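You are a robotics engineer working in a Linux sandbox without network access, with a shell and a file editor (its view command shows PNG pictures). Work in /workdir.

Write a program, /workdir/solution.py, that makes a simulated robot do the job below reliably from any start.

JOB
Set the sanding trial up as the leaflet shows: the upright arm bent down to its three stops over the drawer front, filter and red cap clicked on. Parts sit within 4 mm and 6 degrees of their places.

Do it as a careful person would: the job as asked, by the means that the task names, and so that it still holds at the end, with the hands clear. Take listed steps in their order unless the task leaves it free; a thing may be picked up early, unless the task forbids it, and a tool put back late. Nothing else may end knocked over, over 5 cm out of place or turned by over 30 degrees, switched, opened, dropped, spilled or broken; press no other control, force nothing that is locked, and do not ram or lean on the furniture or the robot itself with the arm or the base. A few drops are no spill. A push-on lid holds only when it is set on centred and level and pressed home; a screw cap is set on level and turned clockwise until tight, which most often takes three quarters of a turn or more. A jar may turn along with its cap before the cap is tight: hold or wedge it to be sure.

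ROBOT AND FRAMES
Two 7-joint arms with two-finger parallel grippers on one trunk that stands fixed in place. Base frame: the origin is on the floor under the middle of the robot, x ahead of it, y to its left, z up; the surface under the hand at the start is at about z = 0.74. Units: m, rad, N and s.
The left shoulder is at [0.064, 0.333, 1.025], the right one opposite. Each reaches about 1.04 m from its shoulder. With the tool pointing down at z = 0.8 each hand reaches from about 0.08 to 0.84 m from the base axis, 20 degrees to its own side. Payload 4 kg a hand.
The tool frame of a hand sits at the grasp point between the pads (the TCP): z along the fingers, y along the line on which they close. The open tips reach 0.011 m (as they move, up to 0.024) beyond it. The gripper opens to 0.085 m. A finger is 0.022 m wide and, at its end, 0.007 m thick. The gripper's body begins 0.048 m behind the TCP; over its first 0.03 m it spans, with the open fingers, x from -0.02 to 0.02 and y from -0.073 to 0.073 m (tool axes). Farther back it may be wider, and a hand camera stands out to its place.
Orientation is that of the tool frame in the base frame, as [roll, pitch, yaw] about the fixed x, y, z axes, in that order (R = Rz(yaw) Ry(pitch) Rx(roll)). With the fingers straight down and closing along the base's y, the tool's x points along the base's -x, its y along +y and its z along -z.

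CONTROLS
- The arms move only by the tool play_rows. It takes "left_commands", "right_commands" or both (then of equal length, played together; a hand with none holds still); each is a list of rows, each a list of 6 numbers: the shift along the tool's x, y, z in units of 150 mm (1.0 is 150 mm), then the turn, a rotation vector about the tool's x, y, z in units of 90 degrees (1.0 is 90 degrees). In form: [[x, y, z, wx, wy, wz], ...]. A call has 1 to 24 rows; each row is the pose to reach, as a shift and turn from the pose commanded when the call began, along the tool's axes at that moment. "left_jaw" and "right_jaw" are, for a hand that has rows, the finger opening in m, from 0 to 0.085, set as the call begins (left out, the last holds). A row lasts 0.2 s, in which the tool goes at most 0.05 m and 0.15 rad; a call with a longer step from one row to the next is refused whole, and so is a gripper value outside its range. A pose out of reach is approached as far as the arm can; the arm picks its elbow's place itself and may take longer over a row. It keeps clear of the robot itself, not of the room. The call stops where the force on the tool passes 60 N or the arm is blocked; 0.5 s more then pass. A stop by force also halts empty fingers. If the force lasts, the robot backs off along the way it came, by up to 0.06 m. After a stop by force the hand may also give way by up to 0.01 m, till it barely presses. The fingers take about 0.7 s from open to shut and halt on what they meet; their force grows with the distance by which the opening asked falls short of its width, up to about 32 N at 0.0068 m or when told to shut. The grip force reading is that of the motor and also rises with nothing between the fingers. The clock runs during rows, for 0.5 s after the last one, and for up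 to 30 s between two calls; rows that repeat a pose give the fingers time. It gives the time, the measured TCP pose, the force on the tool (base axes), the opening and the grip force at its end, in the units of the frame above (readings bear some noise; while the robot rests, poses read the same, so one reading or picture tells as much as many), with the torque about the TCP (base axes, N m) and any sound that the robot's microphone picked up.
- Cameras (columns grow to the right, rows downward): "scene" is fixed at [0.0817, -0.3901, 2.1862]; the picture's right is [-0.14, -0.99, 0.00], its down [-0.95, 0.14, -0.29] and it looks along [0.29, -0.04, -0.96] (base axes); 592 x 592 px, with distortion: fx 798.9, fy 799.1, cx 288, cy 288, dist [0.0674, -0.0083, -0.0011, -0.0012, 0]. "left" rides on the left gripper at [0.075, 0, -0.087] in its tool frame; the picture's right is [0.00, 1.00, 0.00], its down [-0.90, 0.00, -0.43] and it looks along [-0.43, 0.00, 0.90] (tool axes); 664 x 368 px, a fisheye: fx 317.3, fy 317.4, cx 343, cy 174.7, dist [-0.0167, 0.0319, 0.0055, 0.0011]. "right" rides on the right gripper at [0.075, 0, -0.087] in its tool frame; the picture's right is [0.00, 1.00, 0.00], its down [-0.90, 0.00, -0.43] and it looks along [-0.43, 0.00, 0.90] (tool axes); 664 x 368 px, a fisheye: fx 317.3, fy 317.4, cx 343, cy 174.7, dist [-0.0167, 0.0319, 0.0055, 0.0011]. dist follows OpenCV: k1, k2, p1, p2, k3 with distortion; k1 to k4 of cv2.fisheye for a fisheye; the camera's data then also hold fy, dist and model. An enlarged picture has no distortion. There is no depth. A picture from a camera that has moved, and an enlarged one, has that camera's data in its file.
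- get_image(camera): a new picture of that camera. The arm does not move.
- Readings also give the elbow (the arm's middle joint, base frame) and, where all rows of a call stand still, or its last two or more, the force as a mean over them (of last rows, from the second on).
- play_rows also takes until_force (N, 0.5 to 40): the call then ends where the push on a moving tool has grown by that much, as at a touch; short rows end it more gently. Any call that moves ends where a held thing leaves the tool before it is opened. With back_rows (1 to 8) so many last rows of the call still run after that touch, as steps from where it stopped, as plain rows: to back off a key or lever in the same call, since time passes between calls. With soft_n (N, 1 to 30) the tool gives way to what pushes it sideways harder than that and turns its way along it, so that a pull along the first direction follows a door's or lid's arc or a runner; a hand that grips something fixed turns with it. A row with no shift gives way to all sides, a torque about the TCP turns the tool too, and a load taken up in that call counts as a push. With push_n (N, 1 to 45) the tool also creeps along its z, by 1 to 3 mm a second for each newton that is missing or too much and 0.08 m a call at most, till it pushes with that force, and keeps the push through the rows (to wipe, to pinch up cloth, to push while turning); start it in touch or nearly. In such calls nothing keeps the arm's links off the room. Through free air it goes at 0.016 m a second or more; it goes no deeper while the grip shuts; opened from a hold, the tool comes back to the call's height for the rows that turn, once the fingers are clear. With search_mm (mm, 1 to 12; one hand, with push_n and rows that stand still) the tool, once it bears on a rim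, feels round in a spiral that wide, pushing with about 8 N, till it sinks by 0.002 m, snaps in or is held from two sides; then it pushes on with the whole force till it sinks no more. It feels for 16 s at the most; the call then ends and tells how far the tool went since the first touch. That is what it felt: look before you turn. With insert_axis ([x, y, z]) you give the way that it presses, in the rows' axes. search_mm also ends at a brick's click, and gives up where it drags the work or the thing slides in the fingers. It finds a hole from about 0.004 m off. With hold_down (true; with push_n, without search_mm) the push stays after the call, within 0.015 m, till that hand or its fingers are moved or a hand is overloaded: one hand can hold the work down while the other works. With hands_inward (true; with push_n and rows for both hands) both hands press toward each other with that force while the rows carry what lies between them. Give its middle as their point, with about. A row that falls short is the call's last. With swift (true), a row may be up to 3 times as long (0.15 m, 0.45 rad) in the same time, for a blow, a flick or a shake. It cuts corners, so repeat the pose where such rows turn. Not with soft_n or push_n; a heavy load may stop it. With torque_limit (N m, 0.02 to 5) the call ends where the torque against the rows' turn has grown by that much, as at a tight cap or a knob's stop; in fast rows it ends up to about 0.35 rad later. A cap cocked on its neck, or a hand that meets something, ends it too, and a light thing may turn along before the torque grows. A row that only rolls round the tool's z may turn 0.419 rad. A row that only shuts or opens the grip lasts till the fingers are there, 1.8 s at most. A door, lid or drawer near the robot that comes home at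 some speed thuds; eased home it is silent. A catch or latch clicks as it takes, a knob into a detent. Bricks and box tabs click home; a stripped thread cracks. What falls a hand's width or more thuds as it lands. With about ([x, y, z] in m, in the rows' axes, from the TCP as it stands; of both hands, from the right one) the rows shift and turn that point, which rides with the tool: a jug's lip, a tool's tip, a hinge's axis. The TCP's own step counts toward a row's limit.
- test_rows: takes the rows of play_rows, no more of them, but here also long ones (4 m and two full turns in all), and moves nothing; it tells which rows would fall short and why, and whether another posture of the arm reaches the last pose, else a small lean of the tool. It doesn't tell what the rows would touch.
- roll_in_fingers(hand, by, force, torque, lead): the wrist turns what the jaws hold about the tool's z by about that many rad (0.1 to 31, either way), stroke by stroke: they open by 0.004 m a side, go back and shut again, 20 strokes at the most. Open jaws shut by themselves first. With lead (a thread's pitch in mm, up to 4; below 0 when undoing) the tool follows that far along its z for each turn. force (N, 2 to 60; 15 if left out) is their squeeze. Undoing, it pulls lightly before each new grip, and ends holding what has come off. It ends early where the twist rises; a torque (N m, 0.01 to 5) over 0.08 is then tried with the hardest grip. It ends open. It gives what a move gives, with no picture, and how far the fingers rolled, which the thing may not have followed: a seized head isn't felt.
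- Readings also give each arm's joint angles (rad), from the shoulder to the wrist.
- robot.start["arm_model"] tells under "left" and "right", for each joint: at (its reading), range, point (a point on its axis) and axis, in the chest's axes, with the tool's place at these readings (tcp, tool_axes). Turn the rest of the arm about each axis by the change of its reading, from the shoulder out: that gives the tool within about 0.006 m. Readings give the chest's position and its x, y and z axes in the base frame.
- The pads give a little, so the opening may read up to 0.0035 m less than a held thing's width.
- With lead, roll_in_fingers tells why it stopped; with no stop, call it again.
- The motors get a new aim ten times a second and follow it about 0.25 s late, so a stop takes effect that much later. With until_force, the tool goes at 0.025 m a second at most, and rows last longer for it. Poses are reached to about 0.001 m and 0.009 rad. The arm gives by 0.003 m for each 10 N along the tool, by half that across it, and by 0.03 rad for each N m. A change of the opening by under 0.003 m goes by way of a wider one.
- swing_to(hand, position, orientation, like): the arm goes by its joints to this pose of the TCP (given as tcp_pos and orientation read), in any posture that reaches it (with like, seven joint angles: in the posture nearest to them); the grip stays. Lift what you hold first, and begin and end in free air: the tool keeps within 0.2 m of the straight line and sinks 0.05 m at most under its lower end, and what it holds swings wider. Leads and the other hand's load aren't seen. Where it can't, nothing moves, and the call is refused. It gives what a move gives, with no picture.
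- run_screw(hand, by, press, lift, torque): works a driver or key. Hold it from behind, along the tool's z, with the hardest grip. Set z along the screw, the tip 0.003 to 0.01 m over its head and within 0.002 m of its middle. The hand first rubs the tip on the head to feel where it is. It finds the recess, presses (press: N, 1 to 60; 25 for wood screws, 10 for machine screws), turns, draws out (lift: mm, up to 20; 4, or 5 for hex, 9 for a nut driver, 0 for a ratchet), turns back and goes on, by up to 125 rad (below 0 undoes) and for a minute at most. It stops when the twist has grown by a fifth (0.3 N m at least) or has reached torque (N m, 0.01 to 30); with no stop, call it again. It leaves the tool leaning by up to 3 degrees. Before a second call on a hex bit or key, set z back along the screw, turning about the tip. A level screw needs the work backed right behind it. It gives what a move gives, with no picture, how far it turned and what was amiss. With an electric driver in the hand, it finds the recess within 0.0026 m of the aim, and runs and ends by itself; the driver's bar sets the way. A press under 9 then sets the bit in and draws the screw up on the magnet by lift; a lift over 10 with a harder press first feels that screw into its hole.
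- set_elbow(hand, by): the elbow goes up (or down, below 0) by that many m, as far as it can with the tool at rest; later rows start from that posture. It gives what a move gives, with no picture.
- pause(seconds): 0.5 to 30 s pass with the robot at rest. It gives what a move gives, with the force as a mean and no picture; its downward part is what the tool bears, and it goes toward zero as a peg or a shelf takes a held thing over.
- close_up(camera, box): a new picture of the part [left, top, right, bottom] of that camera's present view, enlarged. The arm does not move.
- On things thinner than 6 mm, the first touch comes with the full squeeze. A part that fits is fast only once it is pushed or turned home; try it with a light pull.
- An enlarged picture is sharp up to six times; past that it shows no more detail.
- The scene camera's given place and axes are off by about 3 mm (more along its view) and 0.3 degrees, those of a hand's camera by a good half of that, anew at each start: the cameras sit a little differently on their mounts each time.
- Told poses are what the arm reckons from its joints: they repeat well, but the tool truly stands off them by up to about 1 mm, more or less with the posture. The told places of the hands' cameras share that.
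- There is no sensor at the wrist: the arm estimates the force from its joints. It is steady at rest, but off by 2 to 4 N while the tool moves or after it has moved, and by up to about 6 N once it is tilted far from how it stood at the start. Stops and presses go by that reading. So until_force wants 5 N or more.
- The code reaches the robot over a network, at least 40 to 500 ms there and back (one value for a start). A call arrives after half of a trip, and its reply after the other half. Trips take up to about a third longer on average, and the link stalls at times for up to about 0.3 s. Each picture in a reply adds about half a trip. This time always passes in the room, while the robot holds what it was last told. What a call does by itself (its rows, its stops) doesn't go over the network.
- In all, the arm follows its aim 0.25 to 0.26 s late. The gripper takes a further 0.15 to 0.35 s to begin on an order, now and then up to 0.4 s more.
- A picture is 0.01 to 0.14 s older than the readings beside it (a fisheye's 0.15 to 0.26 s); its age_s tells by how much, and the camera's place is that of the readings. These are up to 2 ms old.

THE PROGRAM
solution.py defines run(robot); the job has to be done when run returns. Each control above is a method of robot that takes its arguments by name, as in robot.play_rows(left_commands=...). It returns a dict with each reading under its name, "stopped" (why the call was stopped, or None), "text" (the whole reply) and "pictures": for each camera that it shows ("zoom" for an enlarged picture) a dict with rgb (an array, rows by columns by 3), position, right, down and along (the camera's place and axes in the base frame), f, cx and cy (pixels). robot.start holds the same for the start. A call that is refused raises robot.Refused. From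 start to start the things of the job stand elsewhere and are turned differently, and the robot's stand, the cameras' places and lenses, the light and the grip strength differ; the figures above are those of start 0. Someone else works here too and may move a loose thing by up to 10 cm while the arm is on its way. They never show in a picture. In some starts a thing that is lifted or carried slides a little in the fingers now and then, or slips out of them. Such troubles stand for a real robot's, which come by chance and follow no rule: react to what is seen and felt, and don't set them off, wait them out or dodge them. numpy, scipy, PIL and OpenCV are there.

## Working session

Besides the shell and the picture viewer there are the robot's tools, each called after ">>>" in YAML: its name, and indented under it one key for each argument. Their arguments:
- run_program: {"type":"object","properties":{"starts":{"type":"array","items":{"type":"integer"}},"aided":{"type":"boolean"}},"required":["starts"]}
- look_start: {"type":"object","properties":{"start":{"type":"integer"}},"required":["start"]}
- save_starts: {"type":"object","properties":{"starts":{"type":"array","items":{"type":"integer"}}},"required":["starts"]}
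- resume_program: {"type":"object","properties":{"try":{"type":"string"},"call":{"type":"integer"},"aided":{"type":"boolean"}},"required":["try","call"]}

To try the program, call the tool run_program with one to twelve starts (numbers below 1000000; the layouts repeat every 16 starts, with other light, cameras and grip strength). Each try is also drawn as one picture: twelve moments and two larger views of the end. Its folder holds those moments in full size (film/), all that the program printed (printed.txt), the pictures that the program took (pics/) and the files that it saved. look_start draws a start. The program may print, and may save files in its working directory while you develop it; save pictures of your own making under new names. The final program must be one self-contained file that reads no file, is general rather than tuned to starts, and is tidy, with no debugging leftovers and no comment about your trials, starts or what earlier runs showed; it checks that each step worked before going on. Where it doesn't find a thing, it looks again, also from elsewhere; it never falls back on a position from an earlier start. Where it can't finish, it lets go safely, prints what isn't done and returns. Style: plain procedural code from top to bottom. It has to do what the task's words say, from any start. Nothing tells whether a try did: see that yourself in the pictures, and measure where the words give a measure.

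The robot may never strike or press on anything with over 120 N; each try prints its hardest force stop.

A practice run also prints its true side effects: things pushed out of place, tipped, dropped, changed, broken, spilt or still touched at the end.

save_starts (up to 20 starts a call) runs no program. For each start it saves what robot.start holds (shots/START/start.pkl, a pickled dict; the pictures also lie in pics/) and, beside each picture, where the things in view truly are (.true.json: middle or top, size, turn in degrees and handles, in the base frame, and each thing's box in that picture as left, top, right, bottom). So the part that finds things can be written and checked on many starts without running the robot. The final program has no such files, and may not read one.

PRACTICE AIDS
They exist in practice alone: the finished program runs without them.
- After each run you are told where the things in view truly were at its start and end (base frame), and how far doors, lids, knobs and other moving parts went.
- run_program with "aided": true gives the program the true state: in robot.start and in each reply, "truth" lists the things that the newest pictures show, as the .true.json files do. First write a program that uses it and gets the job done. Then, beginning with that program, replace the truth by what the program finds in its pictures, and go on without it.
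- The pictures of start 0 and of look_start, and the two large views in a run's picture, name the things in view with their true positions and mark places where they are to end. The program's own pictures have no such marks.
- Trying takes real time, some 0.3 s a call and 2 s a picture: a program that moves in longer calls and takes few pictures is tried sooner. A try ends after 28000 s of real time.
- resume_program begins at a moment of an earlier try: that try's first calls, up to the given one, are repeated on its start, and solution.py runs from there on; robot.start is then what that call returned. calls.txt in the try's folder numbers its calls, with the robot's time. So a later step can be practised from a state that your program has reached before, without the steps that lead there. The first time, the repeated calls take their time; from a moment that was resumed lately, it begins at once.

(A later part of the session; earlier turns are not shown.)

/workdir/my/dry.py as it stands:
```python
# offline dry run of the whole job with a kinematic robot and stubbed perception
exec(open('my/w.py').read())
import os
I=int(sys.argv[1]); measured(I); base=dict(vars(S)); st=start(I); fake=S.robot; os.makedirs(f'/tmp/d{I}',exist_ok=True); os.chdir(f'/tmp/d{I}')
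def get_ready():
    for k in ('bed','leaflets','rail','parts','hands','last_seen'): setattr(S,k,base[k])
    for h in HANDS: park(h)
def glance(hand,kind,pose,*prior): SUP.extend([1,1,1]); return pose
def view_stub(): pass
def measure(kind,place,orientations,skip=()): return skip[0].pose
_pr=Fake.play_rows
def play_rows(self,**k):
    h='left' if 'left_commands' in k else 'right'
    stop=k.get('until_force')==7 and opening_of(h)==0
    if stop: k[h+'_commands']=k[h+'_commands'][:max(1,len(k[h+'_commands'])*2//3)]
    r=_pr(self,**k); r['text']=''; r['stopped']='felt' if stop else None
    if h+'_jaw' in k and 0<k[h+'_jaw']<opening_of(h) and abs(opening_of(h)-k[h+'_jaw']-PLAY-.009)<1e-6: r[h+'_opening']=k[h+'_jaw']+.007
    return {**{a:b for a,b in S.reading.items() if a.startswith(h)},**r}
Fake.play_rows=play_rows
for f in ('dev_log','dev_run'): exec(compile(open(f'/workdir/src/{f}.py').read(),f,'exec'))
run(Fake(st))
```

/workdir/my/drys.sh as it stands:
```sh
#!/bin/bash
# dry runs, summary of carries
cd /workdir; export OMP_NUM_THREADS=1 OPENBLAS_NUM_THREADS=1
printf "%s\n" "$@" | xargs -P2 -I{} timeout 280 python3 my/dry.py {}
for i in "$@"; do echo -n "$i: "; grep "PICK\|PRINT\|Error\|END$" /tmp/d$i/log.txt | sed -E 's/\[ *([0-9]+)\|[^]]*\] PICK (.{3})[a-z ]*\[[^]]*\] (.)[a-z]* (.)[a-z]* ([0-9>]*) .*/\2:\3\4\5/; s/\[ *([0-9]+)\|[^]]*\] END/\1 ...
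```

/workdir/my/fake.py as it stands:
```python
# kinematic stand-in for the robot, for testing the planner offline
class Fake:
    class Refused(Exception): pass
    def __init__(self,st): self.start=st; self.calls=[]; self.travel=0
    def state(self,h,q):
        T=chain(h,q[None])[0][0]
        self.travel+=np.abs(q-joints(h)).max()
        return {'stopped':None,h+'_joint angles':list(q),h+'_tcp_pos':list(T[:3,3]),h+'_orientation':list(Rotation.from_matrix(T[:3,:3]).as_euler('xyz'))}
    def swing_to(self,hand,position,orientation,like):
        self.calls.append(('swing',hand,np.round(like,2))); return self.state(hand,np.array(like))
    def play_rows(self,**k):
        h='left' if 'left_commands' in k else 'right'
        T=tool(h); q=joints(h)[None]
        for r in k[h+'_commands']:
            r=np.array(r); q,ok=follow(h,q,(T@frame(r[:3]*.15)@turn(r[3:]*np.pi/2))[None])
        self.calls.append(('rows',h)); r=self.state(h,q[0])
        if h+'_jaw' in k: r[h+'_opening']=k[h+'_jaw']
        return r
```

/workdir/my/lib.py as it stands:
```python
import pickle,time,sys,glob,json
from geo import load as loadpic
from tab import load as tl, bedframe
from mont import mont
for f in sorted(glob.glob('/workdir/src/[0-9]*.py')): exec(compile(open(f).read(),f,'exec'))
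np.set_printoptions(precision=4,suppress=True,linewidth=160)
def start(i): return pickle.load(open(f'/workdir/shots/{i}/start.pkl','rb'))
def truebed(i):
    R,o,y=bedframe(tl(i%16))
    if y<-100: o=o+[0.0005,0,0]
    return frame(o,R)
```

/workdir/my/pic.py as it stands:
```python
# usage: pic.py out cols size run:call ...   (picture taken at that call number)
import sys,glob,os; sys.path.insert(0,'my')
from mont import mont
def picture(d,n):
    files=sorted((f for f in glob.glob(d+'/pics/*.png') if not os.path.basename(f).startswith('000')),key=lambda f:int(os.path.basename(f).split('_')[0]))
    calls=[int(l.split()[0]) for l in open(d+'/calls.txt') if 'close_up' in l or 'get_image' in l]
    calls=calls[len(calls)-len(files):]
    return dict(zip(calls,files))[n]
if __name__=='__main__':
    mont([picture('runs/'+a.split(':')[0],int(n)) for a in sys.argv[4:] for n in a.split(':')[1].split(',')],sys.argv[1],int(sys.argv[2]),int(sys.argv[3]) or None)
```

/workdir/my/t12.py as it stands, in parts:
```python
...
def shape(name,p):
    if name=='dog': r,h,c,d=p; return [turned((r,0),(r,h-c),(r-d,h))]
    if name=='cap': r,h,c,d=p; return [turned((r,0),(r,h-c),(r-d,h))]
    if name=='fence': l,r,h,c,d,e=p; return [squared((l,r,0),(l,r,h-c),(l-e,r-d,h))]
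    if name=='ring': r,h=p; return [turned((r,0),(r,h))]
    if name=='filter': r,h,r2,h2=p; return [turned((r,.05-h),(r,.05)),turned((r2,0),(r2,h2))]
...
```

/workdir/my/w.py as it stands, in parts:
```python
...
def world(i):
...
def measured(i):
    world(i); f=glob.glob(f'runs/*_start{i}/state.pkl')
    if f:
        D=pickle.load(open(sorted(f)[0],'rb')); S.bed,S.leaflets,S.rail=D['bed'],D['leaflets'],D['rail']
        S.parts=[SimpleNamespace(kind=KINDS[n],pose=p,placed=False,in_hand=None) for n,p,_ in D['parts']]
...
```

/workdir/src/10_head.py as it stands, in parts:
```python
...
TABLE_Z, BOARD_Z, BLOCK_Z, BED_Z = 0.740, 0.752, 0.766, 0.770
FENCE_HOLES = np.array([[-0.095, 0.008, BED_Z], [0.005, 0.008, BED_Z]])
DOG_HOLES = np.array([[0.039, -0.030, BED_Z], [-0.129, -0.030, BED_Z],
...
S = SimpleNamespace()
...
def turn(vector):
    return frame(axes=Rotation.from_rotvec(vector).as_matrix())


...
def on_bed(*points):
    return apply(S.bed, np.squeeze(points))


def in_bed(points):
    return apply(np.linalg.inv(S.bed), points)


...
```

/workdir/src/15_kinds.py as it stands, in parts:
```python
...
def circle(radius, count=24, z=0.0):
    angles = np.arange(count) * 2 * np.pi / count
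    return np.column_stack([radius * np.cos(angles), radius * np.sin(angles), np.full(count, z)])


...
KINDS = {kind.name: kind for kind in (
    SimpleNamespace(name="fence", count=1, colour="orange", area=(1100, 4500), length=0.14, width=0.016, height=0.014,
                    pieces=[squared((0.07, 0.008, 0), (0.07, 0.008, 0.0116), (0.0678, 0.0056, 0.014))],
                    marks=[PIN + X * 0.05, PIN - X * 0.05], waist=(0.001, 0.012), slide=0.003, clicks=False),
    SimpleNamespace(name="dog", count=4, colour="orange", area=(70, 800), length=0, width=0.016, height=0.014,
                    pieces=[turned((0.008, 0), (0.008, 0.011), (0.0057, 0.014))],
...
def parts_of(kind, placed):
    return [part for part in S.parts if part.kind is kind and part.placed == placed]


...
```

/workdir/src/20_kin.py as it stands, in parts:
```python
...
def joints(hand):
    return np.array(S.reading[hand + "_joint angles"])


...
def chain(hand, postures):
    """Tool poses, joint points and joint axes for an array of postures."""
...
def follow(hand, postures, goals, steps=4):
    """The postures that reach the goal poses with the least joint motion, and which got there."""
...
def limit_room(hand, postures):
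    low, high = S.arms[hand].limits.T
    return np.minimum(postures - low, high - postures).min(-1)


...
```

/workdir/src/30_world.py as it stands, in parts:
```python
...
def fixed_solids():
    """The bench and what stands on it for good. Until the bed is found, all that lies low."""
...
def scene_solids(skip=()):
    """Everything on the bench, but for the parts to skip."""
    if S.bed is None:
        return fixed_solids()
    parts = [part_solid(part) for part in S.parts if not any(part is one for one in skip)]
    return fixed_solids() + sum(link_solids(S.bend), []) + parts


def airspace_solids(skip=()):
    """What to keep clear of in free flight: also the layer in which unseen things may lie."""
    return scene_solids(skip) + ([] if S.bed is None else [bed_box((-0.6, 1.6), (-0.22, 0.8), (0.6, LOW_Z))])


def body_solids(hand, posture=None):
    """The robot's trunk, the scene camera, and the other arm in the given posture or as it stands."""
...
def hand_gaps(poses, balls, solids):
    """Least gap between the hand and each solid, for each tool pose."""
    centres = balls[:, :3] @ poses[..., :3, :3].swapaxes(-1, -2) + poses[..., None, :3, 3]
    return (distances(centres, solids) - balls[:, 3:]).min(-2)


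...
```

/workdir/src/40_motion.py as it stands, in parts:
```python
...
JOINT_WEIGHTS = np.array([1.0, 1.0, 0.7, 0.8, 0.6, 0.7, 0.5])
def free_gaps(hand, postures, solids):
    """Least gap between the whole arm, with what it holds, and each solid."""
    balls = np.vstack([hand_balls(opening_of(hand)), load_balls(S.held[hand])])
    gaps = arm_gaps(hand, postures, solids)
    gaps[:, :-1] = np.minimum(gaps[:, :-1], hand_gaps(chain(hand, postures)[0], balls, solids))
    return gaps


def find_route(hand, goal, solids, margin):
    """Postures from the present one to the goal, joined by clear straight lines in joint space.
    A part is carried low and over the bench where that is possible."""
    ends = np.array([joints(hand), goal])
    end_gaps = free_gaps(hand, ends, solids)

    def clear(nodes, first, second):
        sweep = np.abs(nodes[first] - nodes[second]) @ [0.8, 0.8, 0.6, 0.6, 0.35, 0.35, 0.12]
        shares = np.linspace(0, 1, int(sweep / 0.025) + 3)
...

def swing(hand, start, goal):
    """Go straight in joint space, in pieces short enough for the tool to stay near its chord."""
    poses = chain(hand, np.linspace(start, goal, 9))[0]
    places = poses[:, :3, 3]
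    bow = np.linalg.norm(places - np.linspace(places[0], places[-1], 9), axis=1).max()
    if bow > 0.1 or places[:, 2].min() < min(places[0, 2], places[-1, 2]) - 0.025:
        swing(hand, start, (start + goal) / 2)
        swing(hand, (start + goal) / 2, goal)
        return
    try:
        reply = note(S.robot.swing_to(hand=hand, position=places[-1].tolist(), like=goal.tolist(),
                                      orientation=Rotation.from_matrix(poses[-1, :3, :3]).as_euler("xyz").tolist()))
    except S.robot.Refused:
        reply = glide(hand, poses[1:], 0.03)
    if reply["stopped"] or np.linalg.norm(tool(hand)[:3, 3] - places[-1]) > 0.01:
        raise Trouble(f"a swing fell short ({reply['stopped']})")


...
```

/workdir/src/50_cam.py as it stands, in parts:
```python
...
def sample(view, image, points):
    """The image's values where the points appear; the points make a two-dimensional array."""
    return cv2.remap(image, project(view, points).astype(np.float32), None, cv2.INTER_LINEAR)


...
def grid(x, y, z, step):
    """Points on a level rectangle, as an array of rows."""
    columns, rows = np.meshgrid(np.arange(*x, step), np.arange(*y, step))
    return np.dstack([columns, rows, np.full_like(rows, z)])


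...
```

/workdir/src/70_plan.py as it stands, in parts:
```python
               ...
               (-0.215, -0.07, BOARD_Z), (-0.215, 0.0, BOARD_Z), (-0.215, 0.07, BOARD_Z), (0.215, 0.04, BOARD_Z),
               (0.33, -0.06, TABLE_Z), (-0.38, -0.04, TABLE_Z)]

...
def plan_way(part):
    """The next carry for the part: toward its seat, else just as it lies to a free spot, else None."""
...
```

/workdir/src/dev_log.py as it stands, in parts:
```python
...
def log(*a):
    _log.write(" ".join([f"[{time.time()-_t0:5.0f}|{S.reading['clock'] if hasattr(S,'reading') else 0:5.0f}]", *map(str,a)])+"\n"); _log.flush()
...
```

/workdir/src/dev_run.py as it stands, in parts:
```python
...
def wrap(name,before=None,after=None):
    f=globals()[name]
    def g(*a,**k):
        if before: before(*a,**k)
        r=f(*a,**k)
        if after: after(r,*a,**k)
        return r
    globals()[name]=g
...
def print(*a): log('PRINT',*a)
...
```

View /workdir/my/a.png

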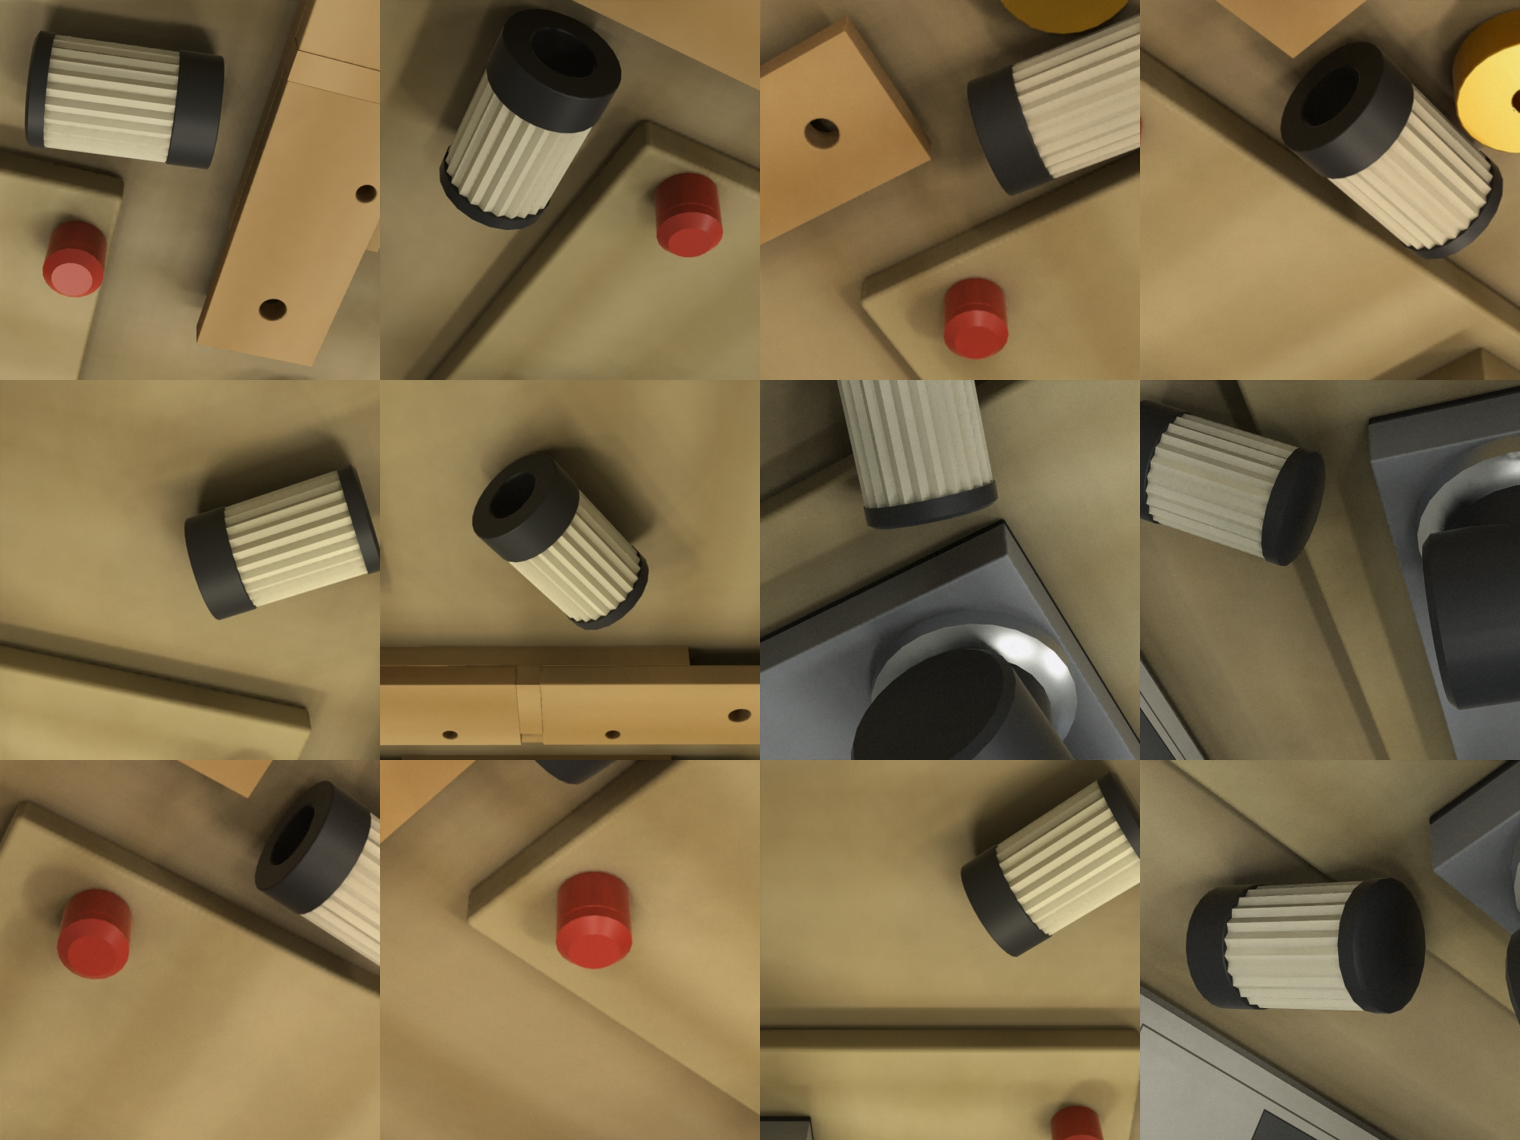

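```bash
cd /workdir && f(){ awk "/DROP dog/{p=1} p" runs/015_start$1/log.txt | grep "close_up\|FIT\|PRINT\|PICK\|GLANCE\|HOLD\|FEEL\|_jaw': 0.0[012]" | sed -E 's/^\[ *[0-9]+\| *([0-9]+)\] +//; s/ +[0-9.]+s$//; s/close_up (.)[a-z]*/c\1/; s/play_rows [a-z]* n1//' | cut -c1-150 | awk '/^#[0-9]+ c/{printf "%s ",$0; next}{print}' | sed -n "3,$2p"; }; for a in "16 22" "17 18" "27 18"; do echo "== $a"; f $a; done
```

```text
== 16 22
PRINT Setback: test drop
PRINT Setback: the dog slipped out of the fingers
#149 cr #153 cr FIT dog 2 [0.1505 0.1489 0.7493] -> [0.1494 0.1492 0.748 ] [ 0.99  0.13 -0.03] score 1.00 lead 0.24
PICK dog [0.1494 0.1492 0.748 ] right stage 15>61 tip [-5.9  4.3 -0.7] w 29.1
#160 cr GLANCE dog  tool [-1.9 -0.7 -0.2] rot [0. 0. 0.] sup far 0.92 near 0.92 err [ 1.4 -0.9 -0. ] tilt -2
FEEL short 0.7
#163  {'right_jaw': 0.020116475496914074} at [0.1465 0.1586 0.7699] F [1.5, 0.2, 2.7] open 0.0207 grip 0.1
PRINT Setback: the dog is not between the fingers
#179 cr #182 cr FIT dog 2 [0.149  0.1497 0.7508] -> [0.1472 0.1496 0.7479] [ 0.97  0.22 -0.06] score 0.98 lead 0.29
PICK dog [0.1472 0.1496 0.7479] right stage 14>46 tip [-4.2  5.6 -1. ] w 29.1
#191 cr GLANCE dog  tool [ 0.1 -0.  -0. ] rot [0. 0. 0.] sup far 0.89 near 0.89 err [ 0.  -1.5 -0. ] tilt -3
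FEEL short 0.2
#194  {'right_jaw': 0.020116475496914074} at [0.1431 0.1559 0.7703] F [2.5, -1.9, 1.1] open 0.0201 grip 0.0
PRINT Setback: the dog is not between the fingers
#209 cr #211 cr FIT dog 2 [-0.113  -0.0029  0.7563] -> [-0.1092  0.0072  0.7773] [ 0.48 -0.06  0.87] score 0.42 lead 0.11
#213 cr FIT dog 3 [-0.113  -0.0029  0.7563] -> [-0.1095  0.0077  0.7768] [0.48 0.   0.88] score 0.32 lead 0.06
#215 cr #217 cr FIT dog 2 [ 0.0061 -0.0013  0.7563] -> [0.0195 0.0062 0.775 ] [1.   0.01 0.03] score 0.22 lead 0.01
#221 cr #224 cr FIT dog 2 [0.1442 0.1482 0.7491] -> [0.1443 0.148  0.7473] [ 0.97  0.26 -0.03] score 1.02 lead 0.44
PICK dog [ 0.1844 -0.164   0.7608] right final 0>0 tip [ 0.  -0.  -0.5] w 16.0
#228  {'right_jaw': 0.023} at [ 0.1847 -0.1643  0.8589] F [2.4, 1.1, 0.9] open 0.0228 grip 0.1
== 17 18
PRINT Setback: test drop
PRINT Setback: the dog slipped out of the fingers
#269 cr #271 cr FIT dog 2 [-0.0222 -0.0712  0.7563] -> [-0.0208 -0.0712  0.7643] [-1. -0.  0.] score -0.10 lead 0.00
#294 cl #297 cl FIT dog 2 [-0.0439  0.1428  0.7479] -> [-0.045   0.1423  0.7487] [-0.76 -0.66 -0.01] score 1.03 lead 0.40
PICK dog [-0.045   0.1423  0.7487] left stage 15>15 tip [ 0.4 -2.6 -0.9] w 25.5
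#302 cl GLANCE dog  tool [-0.6 -0.1  0.2] rot [-0.  0.  0.] sup far 0.89 near 0.89 err [1.4 0.7 0.4] tilt -0
FEEL short 0.7
#305  {'left_jaw': 0.016455844122715717} at [-0.0413  0.1441  0.7717] F [1.1, 0.4, 0.3] open 0.0185 grip 5.4
PRINT Setback: the dog is not between the fingers
#314 cl #317 cl FIT dog 2 [-0.041   0.141   0.7511] -> [-0.0413  0.1418  0.7481] [-0.39 -0.92 -0.04] score 0.92 lead 0.38
PICK dog [-0.0413  0.1418  0.7481] left stage 17>15 tip [ 0.4 -0.  -0.8] w 16.0
#320  {'left_jaw': 0.023} at [-0.0449  0.1329  0.8608] F [-0.1, -0.5, 0.9] open 0.0231 grip 0.1
#322 cl GLANCE dog  tool [-0.3 -0.   0.1] rot [0. 0. 0.] sup far 0.78 near 0.78 err [ 1.5  0.4 -0.1] tilt -2
FEEL short 0.8
#325  {'left_jaw': 0.007000000000000001} at [-0.0416  0.143   0.7714] F [0.1, -0.4, 0.2] open 0.0156 grip 31.7
#326 cl HOLD dog  tool [-0.1 -0.1  0. ] rot [ 0.  -0.  -0.1] sup far 0.63 near 0.63 err [2.  0.5 0. ] tilt -2
== 27 18
PRINT Setback: test drop
PRINT Setback: the dog slipped out of the fingers
#151 cr #153 cr FIT dog 2 [ 0.3177 -0.0187  0.7481] -> [ 0.3176 -0.0189  0.7482] [ 0.26  0.97 -0.02] score 0.99 lead 0.39
PICK dog [ 0.3176 -0.0189  0.7482] right stage 1>1 tip [1.  0.5 2.2] w 25.5
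#157 cr GLANCE dog  tool [ 0.3  0.9 -0. ] rot [-0.  0. -0.] sup far 0.97 near 0.97 err [ 0.5 -0.2  0.3] tilt -1
FEEL short 0.4
#160  {'right_jaw': 0.016455844122715717} at [ 0.3166 -0.0228  0.771 ] F [-1.7, -1.6, -0.1] open 0.0189 grip 5.1
PRINT Setback: the dog is not between the fingers
#188 cl #195 cr FIT dog 2 [ 0.3091 -0.0236  0.7489] -> [ 0.31   -0.0225  0.7477] [-0.12  0.99 -0.02] score 0.98 lead 0.48
PICK dog [ 0.31   -0.0225  0.7477] right stage 1>0 tip [ 1.  -0.   1.5] w 16.0
#197  {'right_jaw': 0.023} at [ 0.3108 -0.0268  0.8594] F [-1.4, 0.2, -1.3] open 0.0229 grip 0.0
#200 cr GLANCE dog  tool [-0.1 -1.2  0. ] rot [-0. -0. -0.] sup far 0.86 near 0.86 err [ 0.1  0.4 -0.2] tilt -1
FEEL short 0.5
#205  {'right_jaw': 0.007000000000000001} at [ 0.3098 -0.0279  0.7707] F [-0.2, -0.1, 1.7] open 0.0155 grip 31.1
#206 cr HOLD dog  tool [-0.8  0.  -0. ] rot [-0.  0. -0.] sup far 0.66 near 0.65 err [ 1.  -0.  -0.5] tilt -1
#211 cr HOLD dog  tool [ 0.  -0.3  0.1] rot [ 0.1 -0.  -0.1] sup far 0.80 near 0.80 err [ 0.1 -0.1 -0.4] tilt -1
```

```bash
cd /workdir && export OMP_NUM_THREADS=1 OPENBLAS_NUM_THREADS=1 && cat > my/t24.py <<'E'
exec(open('my/w.py').read())
ims=[]
for i in (0,2,3,5,9,14):
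    world(i); v=S.lenses['scene']
    P=on_bed(grid((-0.7,0.9),(-0.35,0.45),TABLE_Z,0.0025))
    im=sample(v,v.rgb,P)[::-1,:,::-1].copy()
    for x in np.arange(-0.6,0.9,0.2):
        for y in np.arange(-0.3,0.45,0.1):
            cv2.circle(im,(int((x+.7)/.0025),im.shape[0]-1-int((y+.35)/.0025)),1,(0,0,255),-1)
    cv2.putText(im,str(i),(5,20),0,.6,(0,255,0),2); ims.append(im)
cv2.imwrite('my/a.png',np.vstack([np.hstack(ims[i:i+2]) for i in (0,2,4)]))
E
python3 my/t24.py
```

```text
(no output)
```

View /workdir/my/a.png

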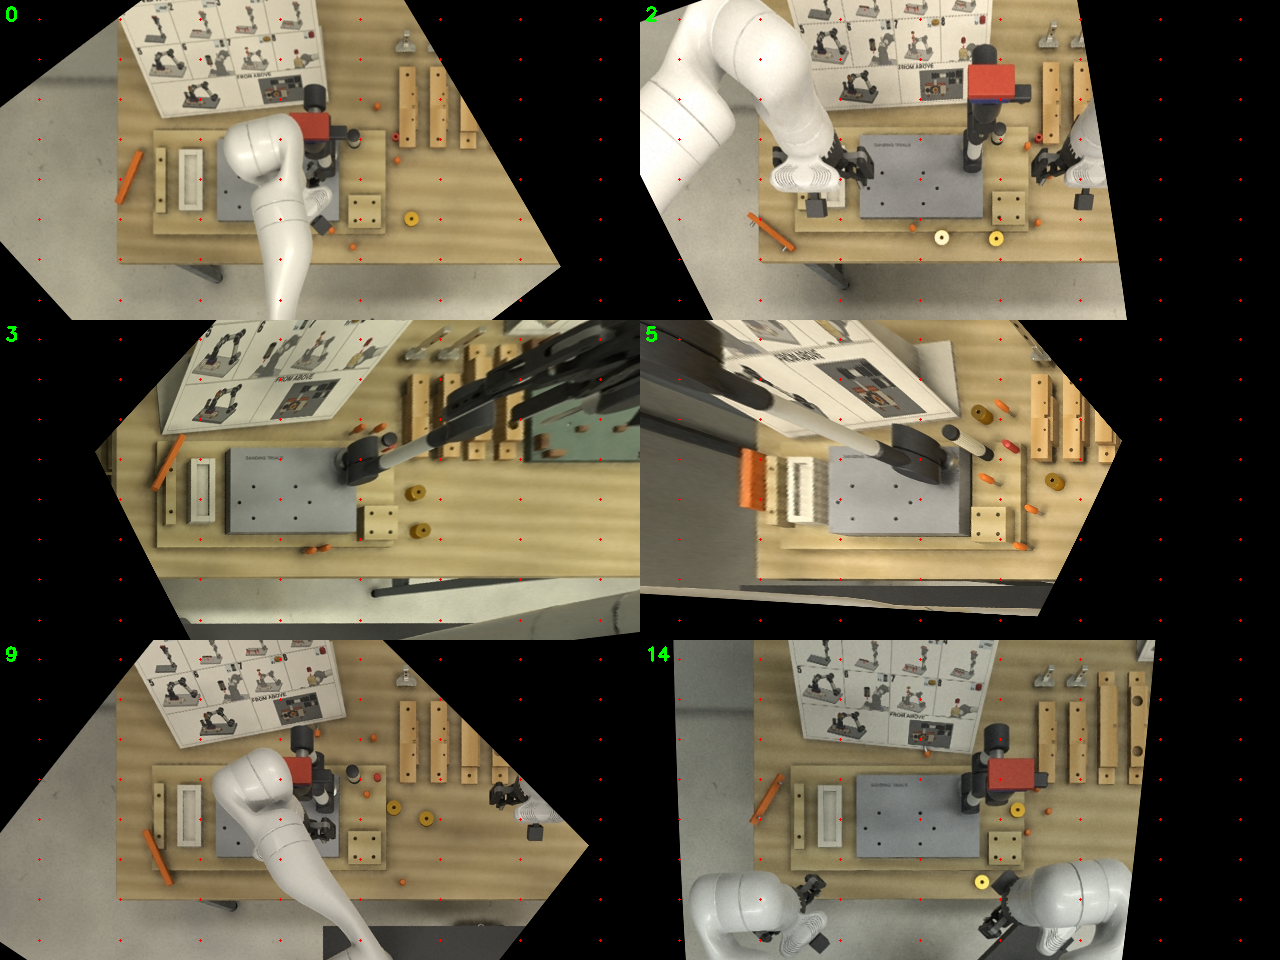

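```bash
cd /workdir && export OMP_NUM_THREADS=1 OPENBLAS_NUM_THREADS=1 && cp -r src bak/src_015 && cat >> src/dev_run.py <<'E'
def _risk(h,r):
    tot=0
    for a,b in zip(r,r[1:]):
        x,y,z=in_bed(chain(h,np.linspace(a,b,21))[0][:,:3,3]).T
        p=np.minimum(np.exp(-np.minimum(x+.405,y+.2)/(.35*(z-.74))),1)
        tot+=p.mean()*(np.linalg.norm((a-b)*JOINT_WEIGHTS)+.3)
    return tot
wrap('find_route',after=lambda r,h,*a:S.held[h] is not None and r is not None and log('  RISK %.2f'%_risk(h,r),S.held[h].kind.name,len(r)))
E
cat > my/risk.sh <<'E'
for i in "$@"; do echo -n "$i: "; grep RISK /tmp/d$i/log.txt | awk '{for(i=1;i<=NF;i++) if($i=="RISK"){printf "%s%s/%s ",substr($(i+2),1,1),$(i+1),$NF; s+=$(i+1)}} END{print "sum",s}'; done
E
chmod +x my/risk.sh; my/drys.sh 0 2 4 6 >/dev/null; my/risk.sh 0 2 4 6
```

```text
0: f0.34/3 d0.08/4 d0.05/4 d1.95/3 d0.21/3 d0.02/2 f0.08/4 r0.60/3 r0.34/3 c0.58/4 c0.70/4 c0.53/3 sum 5.48
2: f1.04/4 f0.41/3 d0.27/4 d0.82/4 d0.29/4 d0.12/3 d0.01/2 f0.47/4 r0.51/3 r0.56/4 c0.19/4 c0.59/5 c0.45/3 sum 5.73
4: f0.08/2 d0.47/4 d1.75/5 d0.07/3 d0.52/3 d0.01/2 f0.54/5 r0.52/3 r0.08/3 c0.18/3 sum 4.22
6: f0.06/3 d0.12/4 d0.15/4 d1.50/3 d0.19/3 d0.02/2 f0.21/4 r0.19/3 r0.53/3 c0.10/3 sum 3.07
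```

```bash
cd /workdir && export OMP_NUM_THREADS=1 OPENBLAS_NUM_THREADS=1 && python3 - <<'E'
s=open('src/40_motion.py').read()
a=s.index('def find_route('); b=s.index('def swing(')
new='''def waypoints(hand, ends, spread):
    """Random postures round the line between the two ends; with a load also low ones over the bench."""
    shares = np.repeat([0, 0, 0.25, 0.5, 0.5, 0.75, 1, 1], 24 if S.held[hand] is None else 48)[:, None]
    seeds = ends[0] + shares * (ends[1] - ends[0]) + spread * S.random.normal(size=(len(shares), 7))
    goals = chain(hand, seeds)[0]
    goals[:, :2, 3] += S.random.normal(size=(len(goals), 2)) * 0.11
    goals[:, 2, 3] += S.random.uniform(0, 0.6, len(goals)) ** 2
    if S.held[hand] is not None:
        for goal in goals[np.arange(len(goals)) % 3 > 0]:
            along = np.clip(in_bed(goal[:3, 3])[0], -0.28, 0.4)
            goal[:3, 3] = on_bed([along, S.random.uniform(-0.12, 0.06), S.random.uniform(0.85, 0.95)])
            goal[:3, :3] = turn(S.bed[:3, 0] * S.random.uniform(-0.1, 0.6))[:3, :3] @ goal[:3, :3]
    return np.vstack([follow(hand, seeds, goals)[0], S.parked[hand]])


def exposure(hand, postures):
    """A weight for carrying a part in these postures: the higher it is and the nearer to the
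    table's edge, the worse it would be to lose it."""
    x, y, z = in_bed(chain(hand, postures)[0][:, :3, 3]).T
    room, fall = np.minimum(x - TABLE_CORNER[0], y - TABLE_CORNER[1]), np.maximum(z - TABLE_Z, 0.05)
    return 6 * fall + 25 * np.exp(-np.maximum(room, 0) / (0.35 * fall))


def step_costs(hand, nodes):
    """The cost of going straight from each posture to each other one."""
    costs = np.linalg.norm((nodes[:, None] - nodes) * JOINT_WEIGHTS, axis=2) + 0.3
    if S.held[hand] is None:
        return costs
    at_nodes, halfway = exposure(hand, nodes), exposure(hand, ((nodes[:, None] + nodes) / 2).reshape(-1, 7))
    return costs * (at_nodes[:, None] + at_nodes + 4 * halfway.reshape(costs.shape))


def find_route(hand, goal, solids, margin):
    """Postures from the present one to the goal, joined by clear straight lines in joint space."""
    ends = np.array([joints(hand), goal])
    end_gaps = free_gaps(hand, ends, solids)

    def clear(nodes, first, second):
        sweep = np.abs(nodes[first] - nodes[second]) @ [0.8, 0.8, 0.6, 0.6, 0.35, 0.35, 0.12]
        shares = np.linspace(0, 1, int(sweep / 0.025) + 3)[:, None]
        needed = margin
        for node, away in ((first, shares * sweep), (second, (1 - shares) * sweep)):
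            if node < 2:
                needed = np.minimum(needed, end_gaps[node] - 0.002 + 0.08 * away)
        return (free_gaps(hand, nodes[first] + shares * (nodes[second] - nodes[first]), solids) > needed).all()

    if (S.held[hand] is None or exposure(hand, np.linspace(*ends, 9)).mean() < 3) and clear(ends, 0, 1):
        return ends
    for spread in (0.0, 0.25, 0.6):
        nodes = waypoints(hand, ends, spread)
        roomy = (limit_room(hand, nodes) > 0.05) & (nodes[:, 3] > 0.4)
        nodes = np.vstack([ends, nodes[roomy & (free_gaps(hand, nodes, solids).min(1) > margin)]])
        costs, checked = step_costs(hand, nodes), set()
        for _ in range(600):
            before = dijkstra(costs, indices=1, return_predecessors=True)[1]
            if before[0] < 0:
                break
            route = [0]
            while route[-1] != 1:
                route.append(before[route[-1]])
            for edge in zip(route, route[1:]):
                if edge not in checked and not clear(nodes, *edge):
                    costs[edge] = costs[edge[::-1]] = 0
                    break
                checked.add(edge)
            else:
                return nodes[route]
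    return None


'''
open('src/40_motion.py','w').write(s[:a]+new+s[b:])
def sub(f,a,b):
    s=open(f).read(); assert s.count(a)==1,(f,a,s.count(a)); open(f,'w').write(s.replace(a,b))
sub('src/10_head.py','''FENCE_HOLES = np''','''TABLE_CORNER = (-0.405, -0.200)
FENCE_HOLES = np''')
sub('src/70_plan.py',', (-0.38, -0.04, TABLE_Z)]',']')
sub('src/dev_run.py',"log('  RISK %.2f'%_risk(h,r),S.held[h].kind.name,len(r)))","log('  RISK %.2f'%_risk(h,r),S.held[h].kind.name,'%d:%.0fs'%(len(r),time.process_time()-_tr[0])),before=lambda *a:_tr.__setitem__(0,time.process_time()))\n_tr=[0]")
E
my/drys.sh 0 2 4 6 | awk '{print $1,$NF}'; my/risk.sh 0 2 4 6
```

```text
0: 112s
2: 132s
4: 55s
6: 63s
0: f0.07/3:0s d0.03/3:6s d0.05/4:8s d0.14/5:9s d0.16/3:1s d0.02/2:0s f0.11/4:7s r0.28/5:4s r0.14/4:1s c0.19/5:24s c0.16/7:6s c0.21/4:1s sum 1.56
2: f0.17/5:1s f0.11/4:18s d0.08/3:7s d0.09/4:8s d0.16/4:7s d0.08/3:0s d0.01/2:0s f0.05/4:6s r0.30/5:1s r0.20/4:1s c0.08/4:3s c0.37/5:10s c0.15/4:1s sum 1.85
4: f0.08/2:1s d0.21/4:9s d0.39/4:8s d0.09/3:1s d0.21/4:1s d0.01/2:0s f0.07/4:6s r0.24/4:1s r0.06/4:1s c0.08/3:1s sum 1.44
6: f0.07/3:0s d0.03/3:6s d0.12/4:9s d0.14/5:10s d0.11/3:0s d0.02/2:0s f0.07/4:6s r0.12/4:2s r0.24/4:1s c0.09/3:1s sum 1.01
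```

```bash
cd /workdir && export OMP_NUM_THREADS=1 OPENBLAS_NUM_THREADS=1 && python3 - <<'E'
s=open('src/40_motion.py').read()
a=s.index('def exposure('); b=s.index('def find_route(')
new='''def exposure(poses):
    """A weight for carrying a part in these tool poses: the higher it is and the nearer to the
    table's edge, the worse it would be to lose it."""
    x, y, z = in_bed(poses[:, :3, 3]).T
    room, fall = np.minimum(x - TABLE_CORNER[0], y - TABLE_CORNER[1]), np.maximum(z - TABLE_Z, 0.05)
    return 6 * fall + 25 * np.exp(-np.maximum(room, 0) / (0.35 * fall))


def step_costs(hand, nodes, solids, margin):
    """The cost of going straight from one posture to another; zero where that is plainly blocked."""
    first, second = np.triu_indices(len(nodes), 1)
    lengths = np.linalg.norm((nodes[first] - nodes[second]) * JOINT_WEIGHTS, axis=1) + 0.3
    weights = np.zeros(len(first))
    core = np.array([(0, 0, 0.01, 0.01), (0.075, 0, -0.104, 0.028), (0, 0, -0.108, 0.047), (0, 0, -0.195, 0.05),
                     (0, 0, -0.29, 0.064)])
    for share in (0.5, 0.3, 0.7, 0.1, 0.9):
        poses = chain(hand, nodes[first] + share * (nodes[second] - nodes[first]))[0]
        weights += 1 if S.held[hand] is None else exposure(poses)
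        free = hand_gaps(poses, core, solids).min(1) > np.where(first < 2, 0, margin)
        first, second, lengths, weights = first[free], second[free], lengths[free], weights[free]
    costs = np.zeros((len(nodes), len(nodes)))
    costs[first, second] = lengths * weights
    return costs + costs.T


'''
s=s[:a]+new+s[b:]
s=s.replace("exposure(hand, np.linspace(*ends, 9)).mean() < 3","exposure(chain(hand, np.linspace(*ends, 9))[0]).mean() < 3")
s=s.replace("step_costs(hand, nodes), set()","step_costs(hand, nodes, solids, margin), set()")
open('src/40_motion.py','w').write(s)
E
my/drys.sh 0 2 4 6 | awk '{print $1,$NF}'; my/risk.sh 0 2 4 6
```

```text
0: 55s
2: 83s
4: 46s
6: 38s
0: f0.07/3:1s d1.16/6:1s d1.76/6:2s d1.44/5:1s d0.12/4:1s d0.02/2:0s f0.10/5:3s r0.36/3:3s r0.14/4:3s c0.33/5:5s c0.16/6:3s c0.16/3:1s sum 5.82
2: f0.17/5:4s f0.08/4:8s d1.11/5:1s d0.97/5:1s d1.47/5:0s d0.07/3:1s d0.01/2:0s f0.44/5:3s r0.34/4:2s r0.22/3:2s c0.07/4:1s c0.37/6:2s c0.17/4:4s sum 5.49
4: f0.08/2:5s d0.32/5:1s d1.32/6:1s d0.11/4:1s d0.33/5:1s d0.01/2:0s f0.70/4:6s r0.22/4:2s r0.07/4:1s c0.08/3:1s sum 3.24
6: f0.07/3:1s d1.03/5:1s d0.82/5:1s d0.82/7:1s d0.10/3:1s d0.02/2:0s f0.14/5:3s r0.14/3:2s r0.24/5:4s c0.10/3:1s sum 3.48
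```

```bash
cd /workdir && export OMP_NUM_THREADS=1 OPENBLAS_NUM_THREADS=1 && grep -A9 "PICK dog" /tmp/d6/log.txt >/dev/null; awk '/PICK dog/{n++} n==1' /tmp/d6/log.txt | grep "swing\|PICK\|RISK" | cut -c14-150 | head -14; grep "RISK\|PICK" /tmp/d6/log.txt | cut -c14-110 | head -8
```

```text
 PICK dog [0.3264 0.0541 0.7606] right final 0>0 tip [ 0.  -0.  -0.5] w 16.0
 #19 swing_to right [ 0.434 -0.344  0.953] q [-0.    0.38 -0.06  1.73  0.13  1.21 -2.66] dq 0.00   0.0s
 #20 swing_to right [ 0.228 -0.588  0.938] q [-0.85  0.17  0.03  2.06  0.14  0.95 -1.95] dq 0.00   0.0s
 #21 swing_to right [ 0.348 -0.734  0.944] q [-0.96  0.53 -0.01  1.49  0.    1.13 -2.19] dq 0.00   0.0s
 #22 swing_to right [ 0.372 -0.806  0.859] q [-0.99  0.78 -0.    1.31  0.    1.05 -2.15] dq 0.00   0.0s
   RISK 1.03 dog 5:1s
 #29 swing_to right [ 0.241 -0.737  0.88 ] q [-1.16  0.51 -0.01  1.76  0.    0.87 -1.8 ] dq 0.00   0.0s
 #30 swing_to right [ 0.304 -0.506  0.878] q [-0.67  0.25 -0.04  2.21  0.02  0.68 -2.53] dq 0.00   0.0s
 #31 swing_to right [ 0.458 -0.457  0.93 ] q [-0.33  0.38 -0.02  1.78  0.01  0.98 -2.45] dq 0.00   0.0s
 #32 swing_to right [ 0.636 -0.425  0.875] q [-0.17  0.79 -0.    1.22 -0.    1.13 -2.19] dq 0.00   0.0s
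 PICK fence [-0.3517  0.0152  0.761 ] right final 15>15 tip [-3.   0.   3.2] w 16.0
   RISK 0.07 fence 3:1s
 PICK dog [0.3264 0.0541 0.7606] right final 0>0 tip [ 0.  -0.  -0.5] w 16.0
   RISK 1.03 dog 5:1s
 PICK dog [ 0.297  -0.0274  0.7615] right final 0>0 tip [ 0.  -0.  -0.5] w 16.0
   RISK 0.82 dog 5:1s
 PICK dog [ 0.1542 -0.1285  0.7728] right final 15>15 tip [-3.2 -0.   1.2] w 16.0
   RISK 0.82 dog 7:1s
```

```bash
cd /workdir && export OMP_NUM_THREADS=1 OPENBLAS_NUM_THREADS=1 && cat > my/t25.py <<'E'
exec(open('my/w.py').read())
import time
I=int(sys.argv[1]); measured(I)
for part in parts_of(KINDS['dog'],False)[:3]:
    c=plan_way(part); h=c.hand
    q=c.pick.posture[None]
    for p in c.pick.path[1:]: q,_=follow(h,q,p[None])
    S.reading.update(S.robot.state(h,q[0])); S.reading[h+'_opening']=0.016
    part.in_hand=c.grip.in_hand; S.held[h]=part
    solids=airspace_solids([part])+body_solids(h)
    ends=np.array([q[0],c.put.posture]); print('ends',in_bed(chain(h,ends)[0][:,:3,3]).round(3).tolist())
    for spread in (0,0.25):
        n=waypoints(h,ends,spread); ok=(limit_room(h,n)>0.05)&(free_gaps(h,n,solids).min(1)>0.025)
        P=in_bed(chain(h,n)[0][:,:3,3]); gate=(abs(P[:,0]-.122)<.06)&(P[:,1]>-.13)&(P[:,1]<0)&(P[:,2]<1)
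        print(spread,ok.sum(),gate.sum(),(gate&ok).sum())
    for k in range(2):
        t=time.time(); r=find_route(h,c.put.posture,solids,0.025); print(' %.1f'%(time.time()-t),in_bed(chain(h,r)[0][:,:3,3]).round(2).tolist())
    S.held[h]=None
E
python3 my/t25.py 6
```

```text
ends [[0.326, 0.054, 0.875], [-0.095, -0.068, 0.875]]
0 195 12 0
0.25 188 6 0
 1.8 [[0.33, 0.05, 0.87], [0.4, 0.12, 0.88], [0.21, -0.13, 1.23], [-0.12, -0.14, 1.11], [-0.08, 0.04, 0.88], [-0.09, -0.07, 0.87]]
 1.7 [[0.33, 0.05, 0.87], [0.29, -0.09, 1.14], [0.07, -0.17, 1.21], [-0.17, -0.01, 0.88], [-0.09, -0.07, 0.87]]
ends [[0.297, -0.027, 0.875], [-0.129, -0.03, 0.875]]
0 180 13 0
0.25 198 7 0
 2.0 [[0.3, -0.03, 0.87], [0.36, -0.18, 0.88], [0.06, -0.2, 0.91], [-0.13, -0.03, 0.87]]
 1.5 [[0.3, -0.03, 0.87], [0.41, -0.1, 0.88], [0.16, -0.19, 0.92], [0.06, -0.17, 0.89], [-0.11, -0.08, 0.88], [-0.13, -0.03, 0.87]]
ends [[0.157, -0.129, 0.876], [0.002, -0.066, 0.876]]
0 176 33 0
0.25 190 13 1
 1.2 [[0.16, -0.13, 0.88], [0.21, -0.09, 0.88], [0.26, 0.2, 0.88], [0.27, 0.04, 1.18], [0.03, 0.05, 1.17], [-0.1, -0.0, 0.87], [0.0, -0.07, 0.88]]
 1.3 [[0.16, -0.13, 0.88], [0.13, -0.16, 0.88], [0.04, -0.18, 0.9], [-0.03, -0.14, 0.96], [-0.14, 0.05, 0.88], [0.0, -0.07, 0.88]]
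```

```bash
cd /workdir && export OMP_NUM_THREADS=1 OPENBLAS_NUM_THREADS=1 && cat >> my/t25.py <<'E'
S.held[h]=part
n=waypoints(h,ends,0.0); T=chain(h,n)[0]; P=in_bed(T[:,:3,3]); gate=(abs(P[:,0]-.122)<.06)&(P[:,1]>-.13)&(P[:,1]<-0.05)&(P[:,2]<1)
g=free_gaps(h,n[gate],solids); print(len(fixed_solids()),len(scene_solids([part])),len(solids))
for p,t,gg,q in list(zip(P[gate],T[gate],g,n[gate]))[:12]: print(p.round(2),(t[:3,2]@S.bed[:3,:3]).round(2),gg.argmin(),gg.min().round(3),limit_room(h,q).round(2),q.round(1))
E
python3 my/t25.py 6 | tail -13
```

```text
12 33 51
[ 0.16 -0.09  0.97] [-0.25  0.07 -0.97] 17 0.005 0.72 [-0.8  0.3  0.1  1.8 -0.3  1.  -1.6]
[ 0.09 -0.13  0.91] [-0.25  0.07 -0.97] 19 0.022 0.52 [-0.6  0.3  0.   2.  -0.4  0.8 -1.7]
[ 0.12 -0.07  0.99] [-0.25  0.07 -0.97] 19 -0.021 0.82 [-0.7  0.3  0.1  1.7 -0.3  1.1 -1.7]
[ 0.13 -0.09  0.88] [-0.25  0.07 -0.97] 19 -0.005 0.58 [-0.8  0.4  0.   1.9 -0.4  0.7 -1.5]
[ 0.13 -0.1   0.97] [-0.25  0.07 -0.97] 17 0.006 0.69 [-0.7  0.3  0.1  1.8 -0.3  1.  -1.6]
[ 0.13 -0.12  0.89] [-0.25  0.07 -0.97] 19 0.021 0.48 [-0.7  0.4  0.   2.  -0.4  0.7 -1.5]
[ 0.06 -0.07  0.88] [-0.25  0.07 -0.97] 19 -0.044 0.67 [-0.6  0.5  0.   1.9 -0.4  0.7 -1.7]
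[ 0.16 -0.07  0.87] [-0.2  -0.05 -0.98] 20 -0.038 0.75 [-0.8  0.5  0.   1.8 -0.3  0.9 -0.9]
[ 0.13 -0.08  0.89] [-0.2  -0.05 -0.98] 19 -0.044 0.75 [-0.7  0.5  0.   1.8 -0.3  0.9 -0.9]
[ 0.07 -0.06  0.98] [-0.2  -0.05 -0.98] 19 -0.05 0.84 [-0.6  0.4  0.1  1.5 -0.2  1.2 -1.1]
[ 0.08 -0.09  0.87] [-0.2  -0.05 -0.98] 19 -0.059 0.71 [-0.6  0.5  0.   1.8 -0.3  0.9 -1. ]
[ 0.15 -0.09  0.98] [-0.2  -0.05 -0.98] 17 -0.023 0.85 [-0.7  0.3  0.1  1.7 -0.2  1.2 -1. ]
```

```bash
cd /workdir && export OMP_NUM_THREADS=1 OPENBLAS_NUM_THREADS=1 && python3 - <<'E'
def sub(f,a,b):
    s=open(f).read(); assert s.count(a)==1,(f,a,s.count(a)); open(f,'w').write(s.replace(a,b))
sub('src/40_motion.py','''        for goal in goals[np.arange(len(goals)) % 3 > 0]:
''','''        for goal in goals[::2]:
''')
sub('src/40_motion.py','S.random.uniform(-0.12, 0.06), S.random.uniform(0.85, 0.95)','S.random.uniform(-0.13, 0.02), S.random.uniform(0.86, 0.94)')
sub('src/40_motion.py','S.random.uniform(-0.1, 0.6)','S.random.uniform(0, 0.7)')
E
python3 my/t25.py 6 | head -15 | cut -c1-170; my/drys.sh 0 2 4 6 | awk '{print $1,$NF}'; my/risk.sh 0 2 4 6
```

```text
ends [[0.326, 0.054, 0.875], [-0.095, -0.068, 0.875]]
0 223 43 2
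0.25 202 27 2
 1.6 [[0.33, 0.05, 0.87], [0.34, -0.01, 0.9], [0.15, -0.12, 0.92], [-0.01, -0.12, 0.89], [-0.05, 0.01, 0.89], [-0.09, -0.07, 0.87]]
 2.2 [[0.33, 0.05, 0.87], [0.29, -0.03, 0.87], [0.23, -0.1, 0.89], [0.07, -0.19, 0.89], [-0.06, -0.03, 0.88], [-0.09, -0.07, 0.87]]
ends [[0.297, -0.027, 0.875], [-0.129, -0.03, 0.875]]
0 202 49 2
0.25 200 33 3
 1.8 [[0.3, -0.03, 0.87], [0.34, -0.07, 0.88], [0.17, -0.09, 0.89], [0.12, -0.12, 0.87], [-0.05, -0.02, 0.9], [-0.13, -0.03, 0.87]]
 2.5 [[0.3, -0.03, 0.87], [0.31, -0.01, 0.89], [0.22, -0.08, 0.89], [0.04, -0.26, 0.88], [-0.04, 0.02, 0.92], [-0.13, -0.03, 0.87]]
ends [[0.157, -0.129, 0.876], [0.002, -0.066, 0.876]]
0 189 75 10
0.25 187 43 7
 1.1 [[0.16, -0.13, 0.88], [0.05, -0.08, 0.88], [-0.02, -0.07, 0.87], [-0.02, -0.0, 0.91], [0.0, -0.07, 0.88]]
 1.8 [[0.16, -0.13, 0.88], [0.4, -0.01, 0.89], [0.11, -0.07, 0.87], [0.02, -0.07, 0.88], [-0.01, -0.05, 0.91], [0.01, 0.01, 0.89], [0.0, -0.07, 0.88]]
0: 59s
2: 78s
4: 41s
6: 36s
0: f0.09/3:2s d0.24/7:2s d0.28/6:4s d0.95/6:2s d0.09/3:1s d0.02/2:0s f0.20/4:2s r0.33/5:3s r0.13/4:3s c0.28/5:3s c0.23/6:2s c0.19/4:1s sum 3.03
2: f0.16/3:3s f0.07/4:3s d0.22/7:1s d0.36/5:2s d0.42/6:1s d0.08/3:1s d0.01/2:0s f0.31/4:1s r0.28/5:2s r0.22/4:2s c0.08/4:1s c0.30/6:2s c0.15/4:2s sum 2.66
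4: f0.08/2:3s d0.16/4:1s d1.58/6:2s d0.08/3:1s d0.11/4:1s d0.01/2:0s f0.43/5:2s r0.19/5:2s r0.09/4:1s c0.09/3:1s sum 2.82
6: f0.08/3:2s d0.22/6:2s d0.22/6:1s d0.50/6:2s d0.10/3:2s d0.02/2:0s f0.14/5:2s r0.15/3:4s r0.23/5:1s c0.10/3:1s sum 1.76
```

```bash
cd /workdir && export OMP_NUM_THREADS=1 OPENBLAS_NUM_THREADS=1 && cat > my/t26.py <<'E'
exec(open('my/w.py').read())
import time
I=int(sys.argv[1]); measured(I)
fast=step_costs
def slow(hand,nodes,solids,margin): return fast(hand,nodes,solids,-1)
part=parts_of(KINDS['dog'],False)[0]
c=plan_way(part); h=c.hand
q=c.pick.posture[None]
for p in c.pick.path[1:]: q,_=follow(h,q,p[None])
S.reading.update(S.robot.state(h,q[0])); S.reading[h+'_opening']=0.016
part.in_hand=c.grip.in_hand; S.held[h]=part
solids=airspace_solids([part])+body_solids(h)
for step_costs in (fast,slow):
  for k in range(3):
    S.random=np.random.default_rng(k)
    t=time.time(); r=find_route(h,c.put.posture,solids,0.025); t=time.time()-t
    D=np.vstack([np.linspace(a,b,60) for a,b in zip(r,r[1:])])
    print(' %.1f'%t,'gap %.3f'%free_gaps(h,D,solids).min(),in_bed(chain(h,r)[0][:,:3,3]).round(2).tolist())
E
python3 my/t26.py 6
```

```text
 2.3 gap 0.026 [[0.33, 0.05, 0.87], [0.3, -0.04, 0.9], [0.12, -0.11, 0.88], [-0.01, -0.06, 0.87], [-0.15, -0.0, 0.9], [-0.09, -0.07, 0.87]]
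 1.2 gap 0.025 [[0.33, 0.05, 0.87], [0.4, -0.05, 0.88], [0.13, -0.12, 0.87], [0.06, -0.12, 0.87], [-0.09, -0.01, 0.88], [-0.09, -0.07, 0.87]]
 1.3 gap 0.026 [[0.33, 0.05, 0.87], [0.35, 0.01, 0.89], [0.2, -0.1, 0.87], [-0.01, -0.12, 0.92], [-0.05, -0.01, 0.87], [-0.08, 0.0, 0.89], [-0.09, -0.07, 0.87]]
 9.7 gap 0.030 [[0.33, 0.05, 0.87], [0.12, 0.24, 1.13], [-0.09, -0.07, 0.87]]
 22.9 gap 0.028 [[0.33, 0.05, 0.87], [0.92, 0.07, 0.98], [-0.01, 0.14, 1.08], [-0.09, -0.07, 0.87]]
 10.8 gap 0.029 [[0.33, 0.05, 0.87], [0.26, 0.29, 1.13], [-0.09, -0.01, 0.88], [-0.09, -0.07, 0.87]]
```

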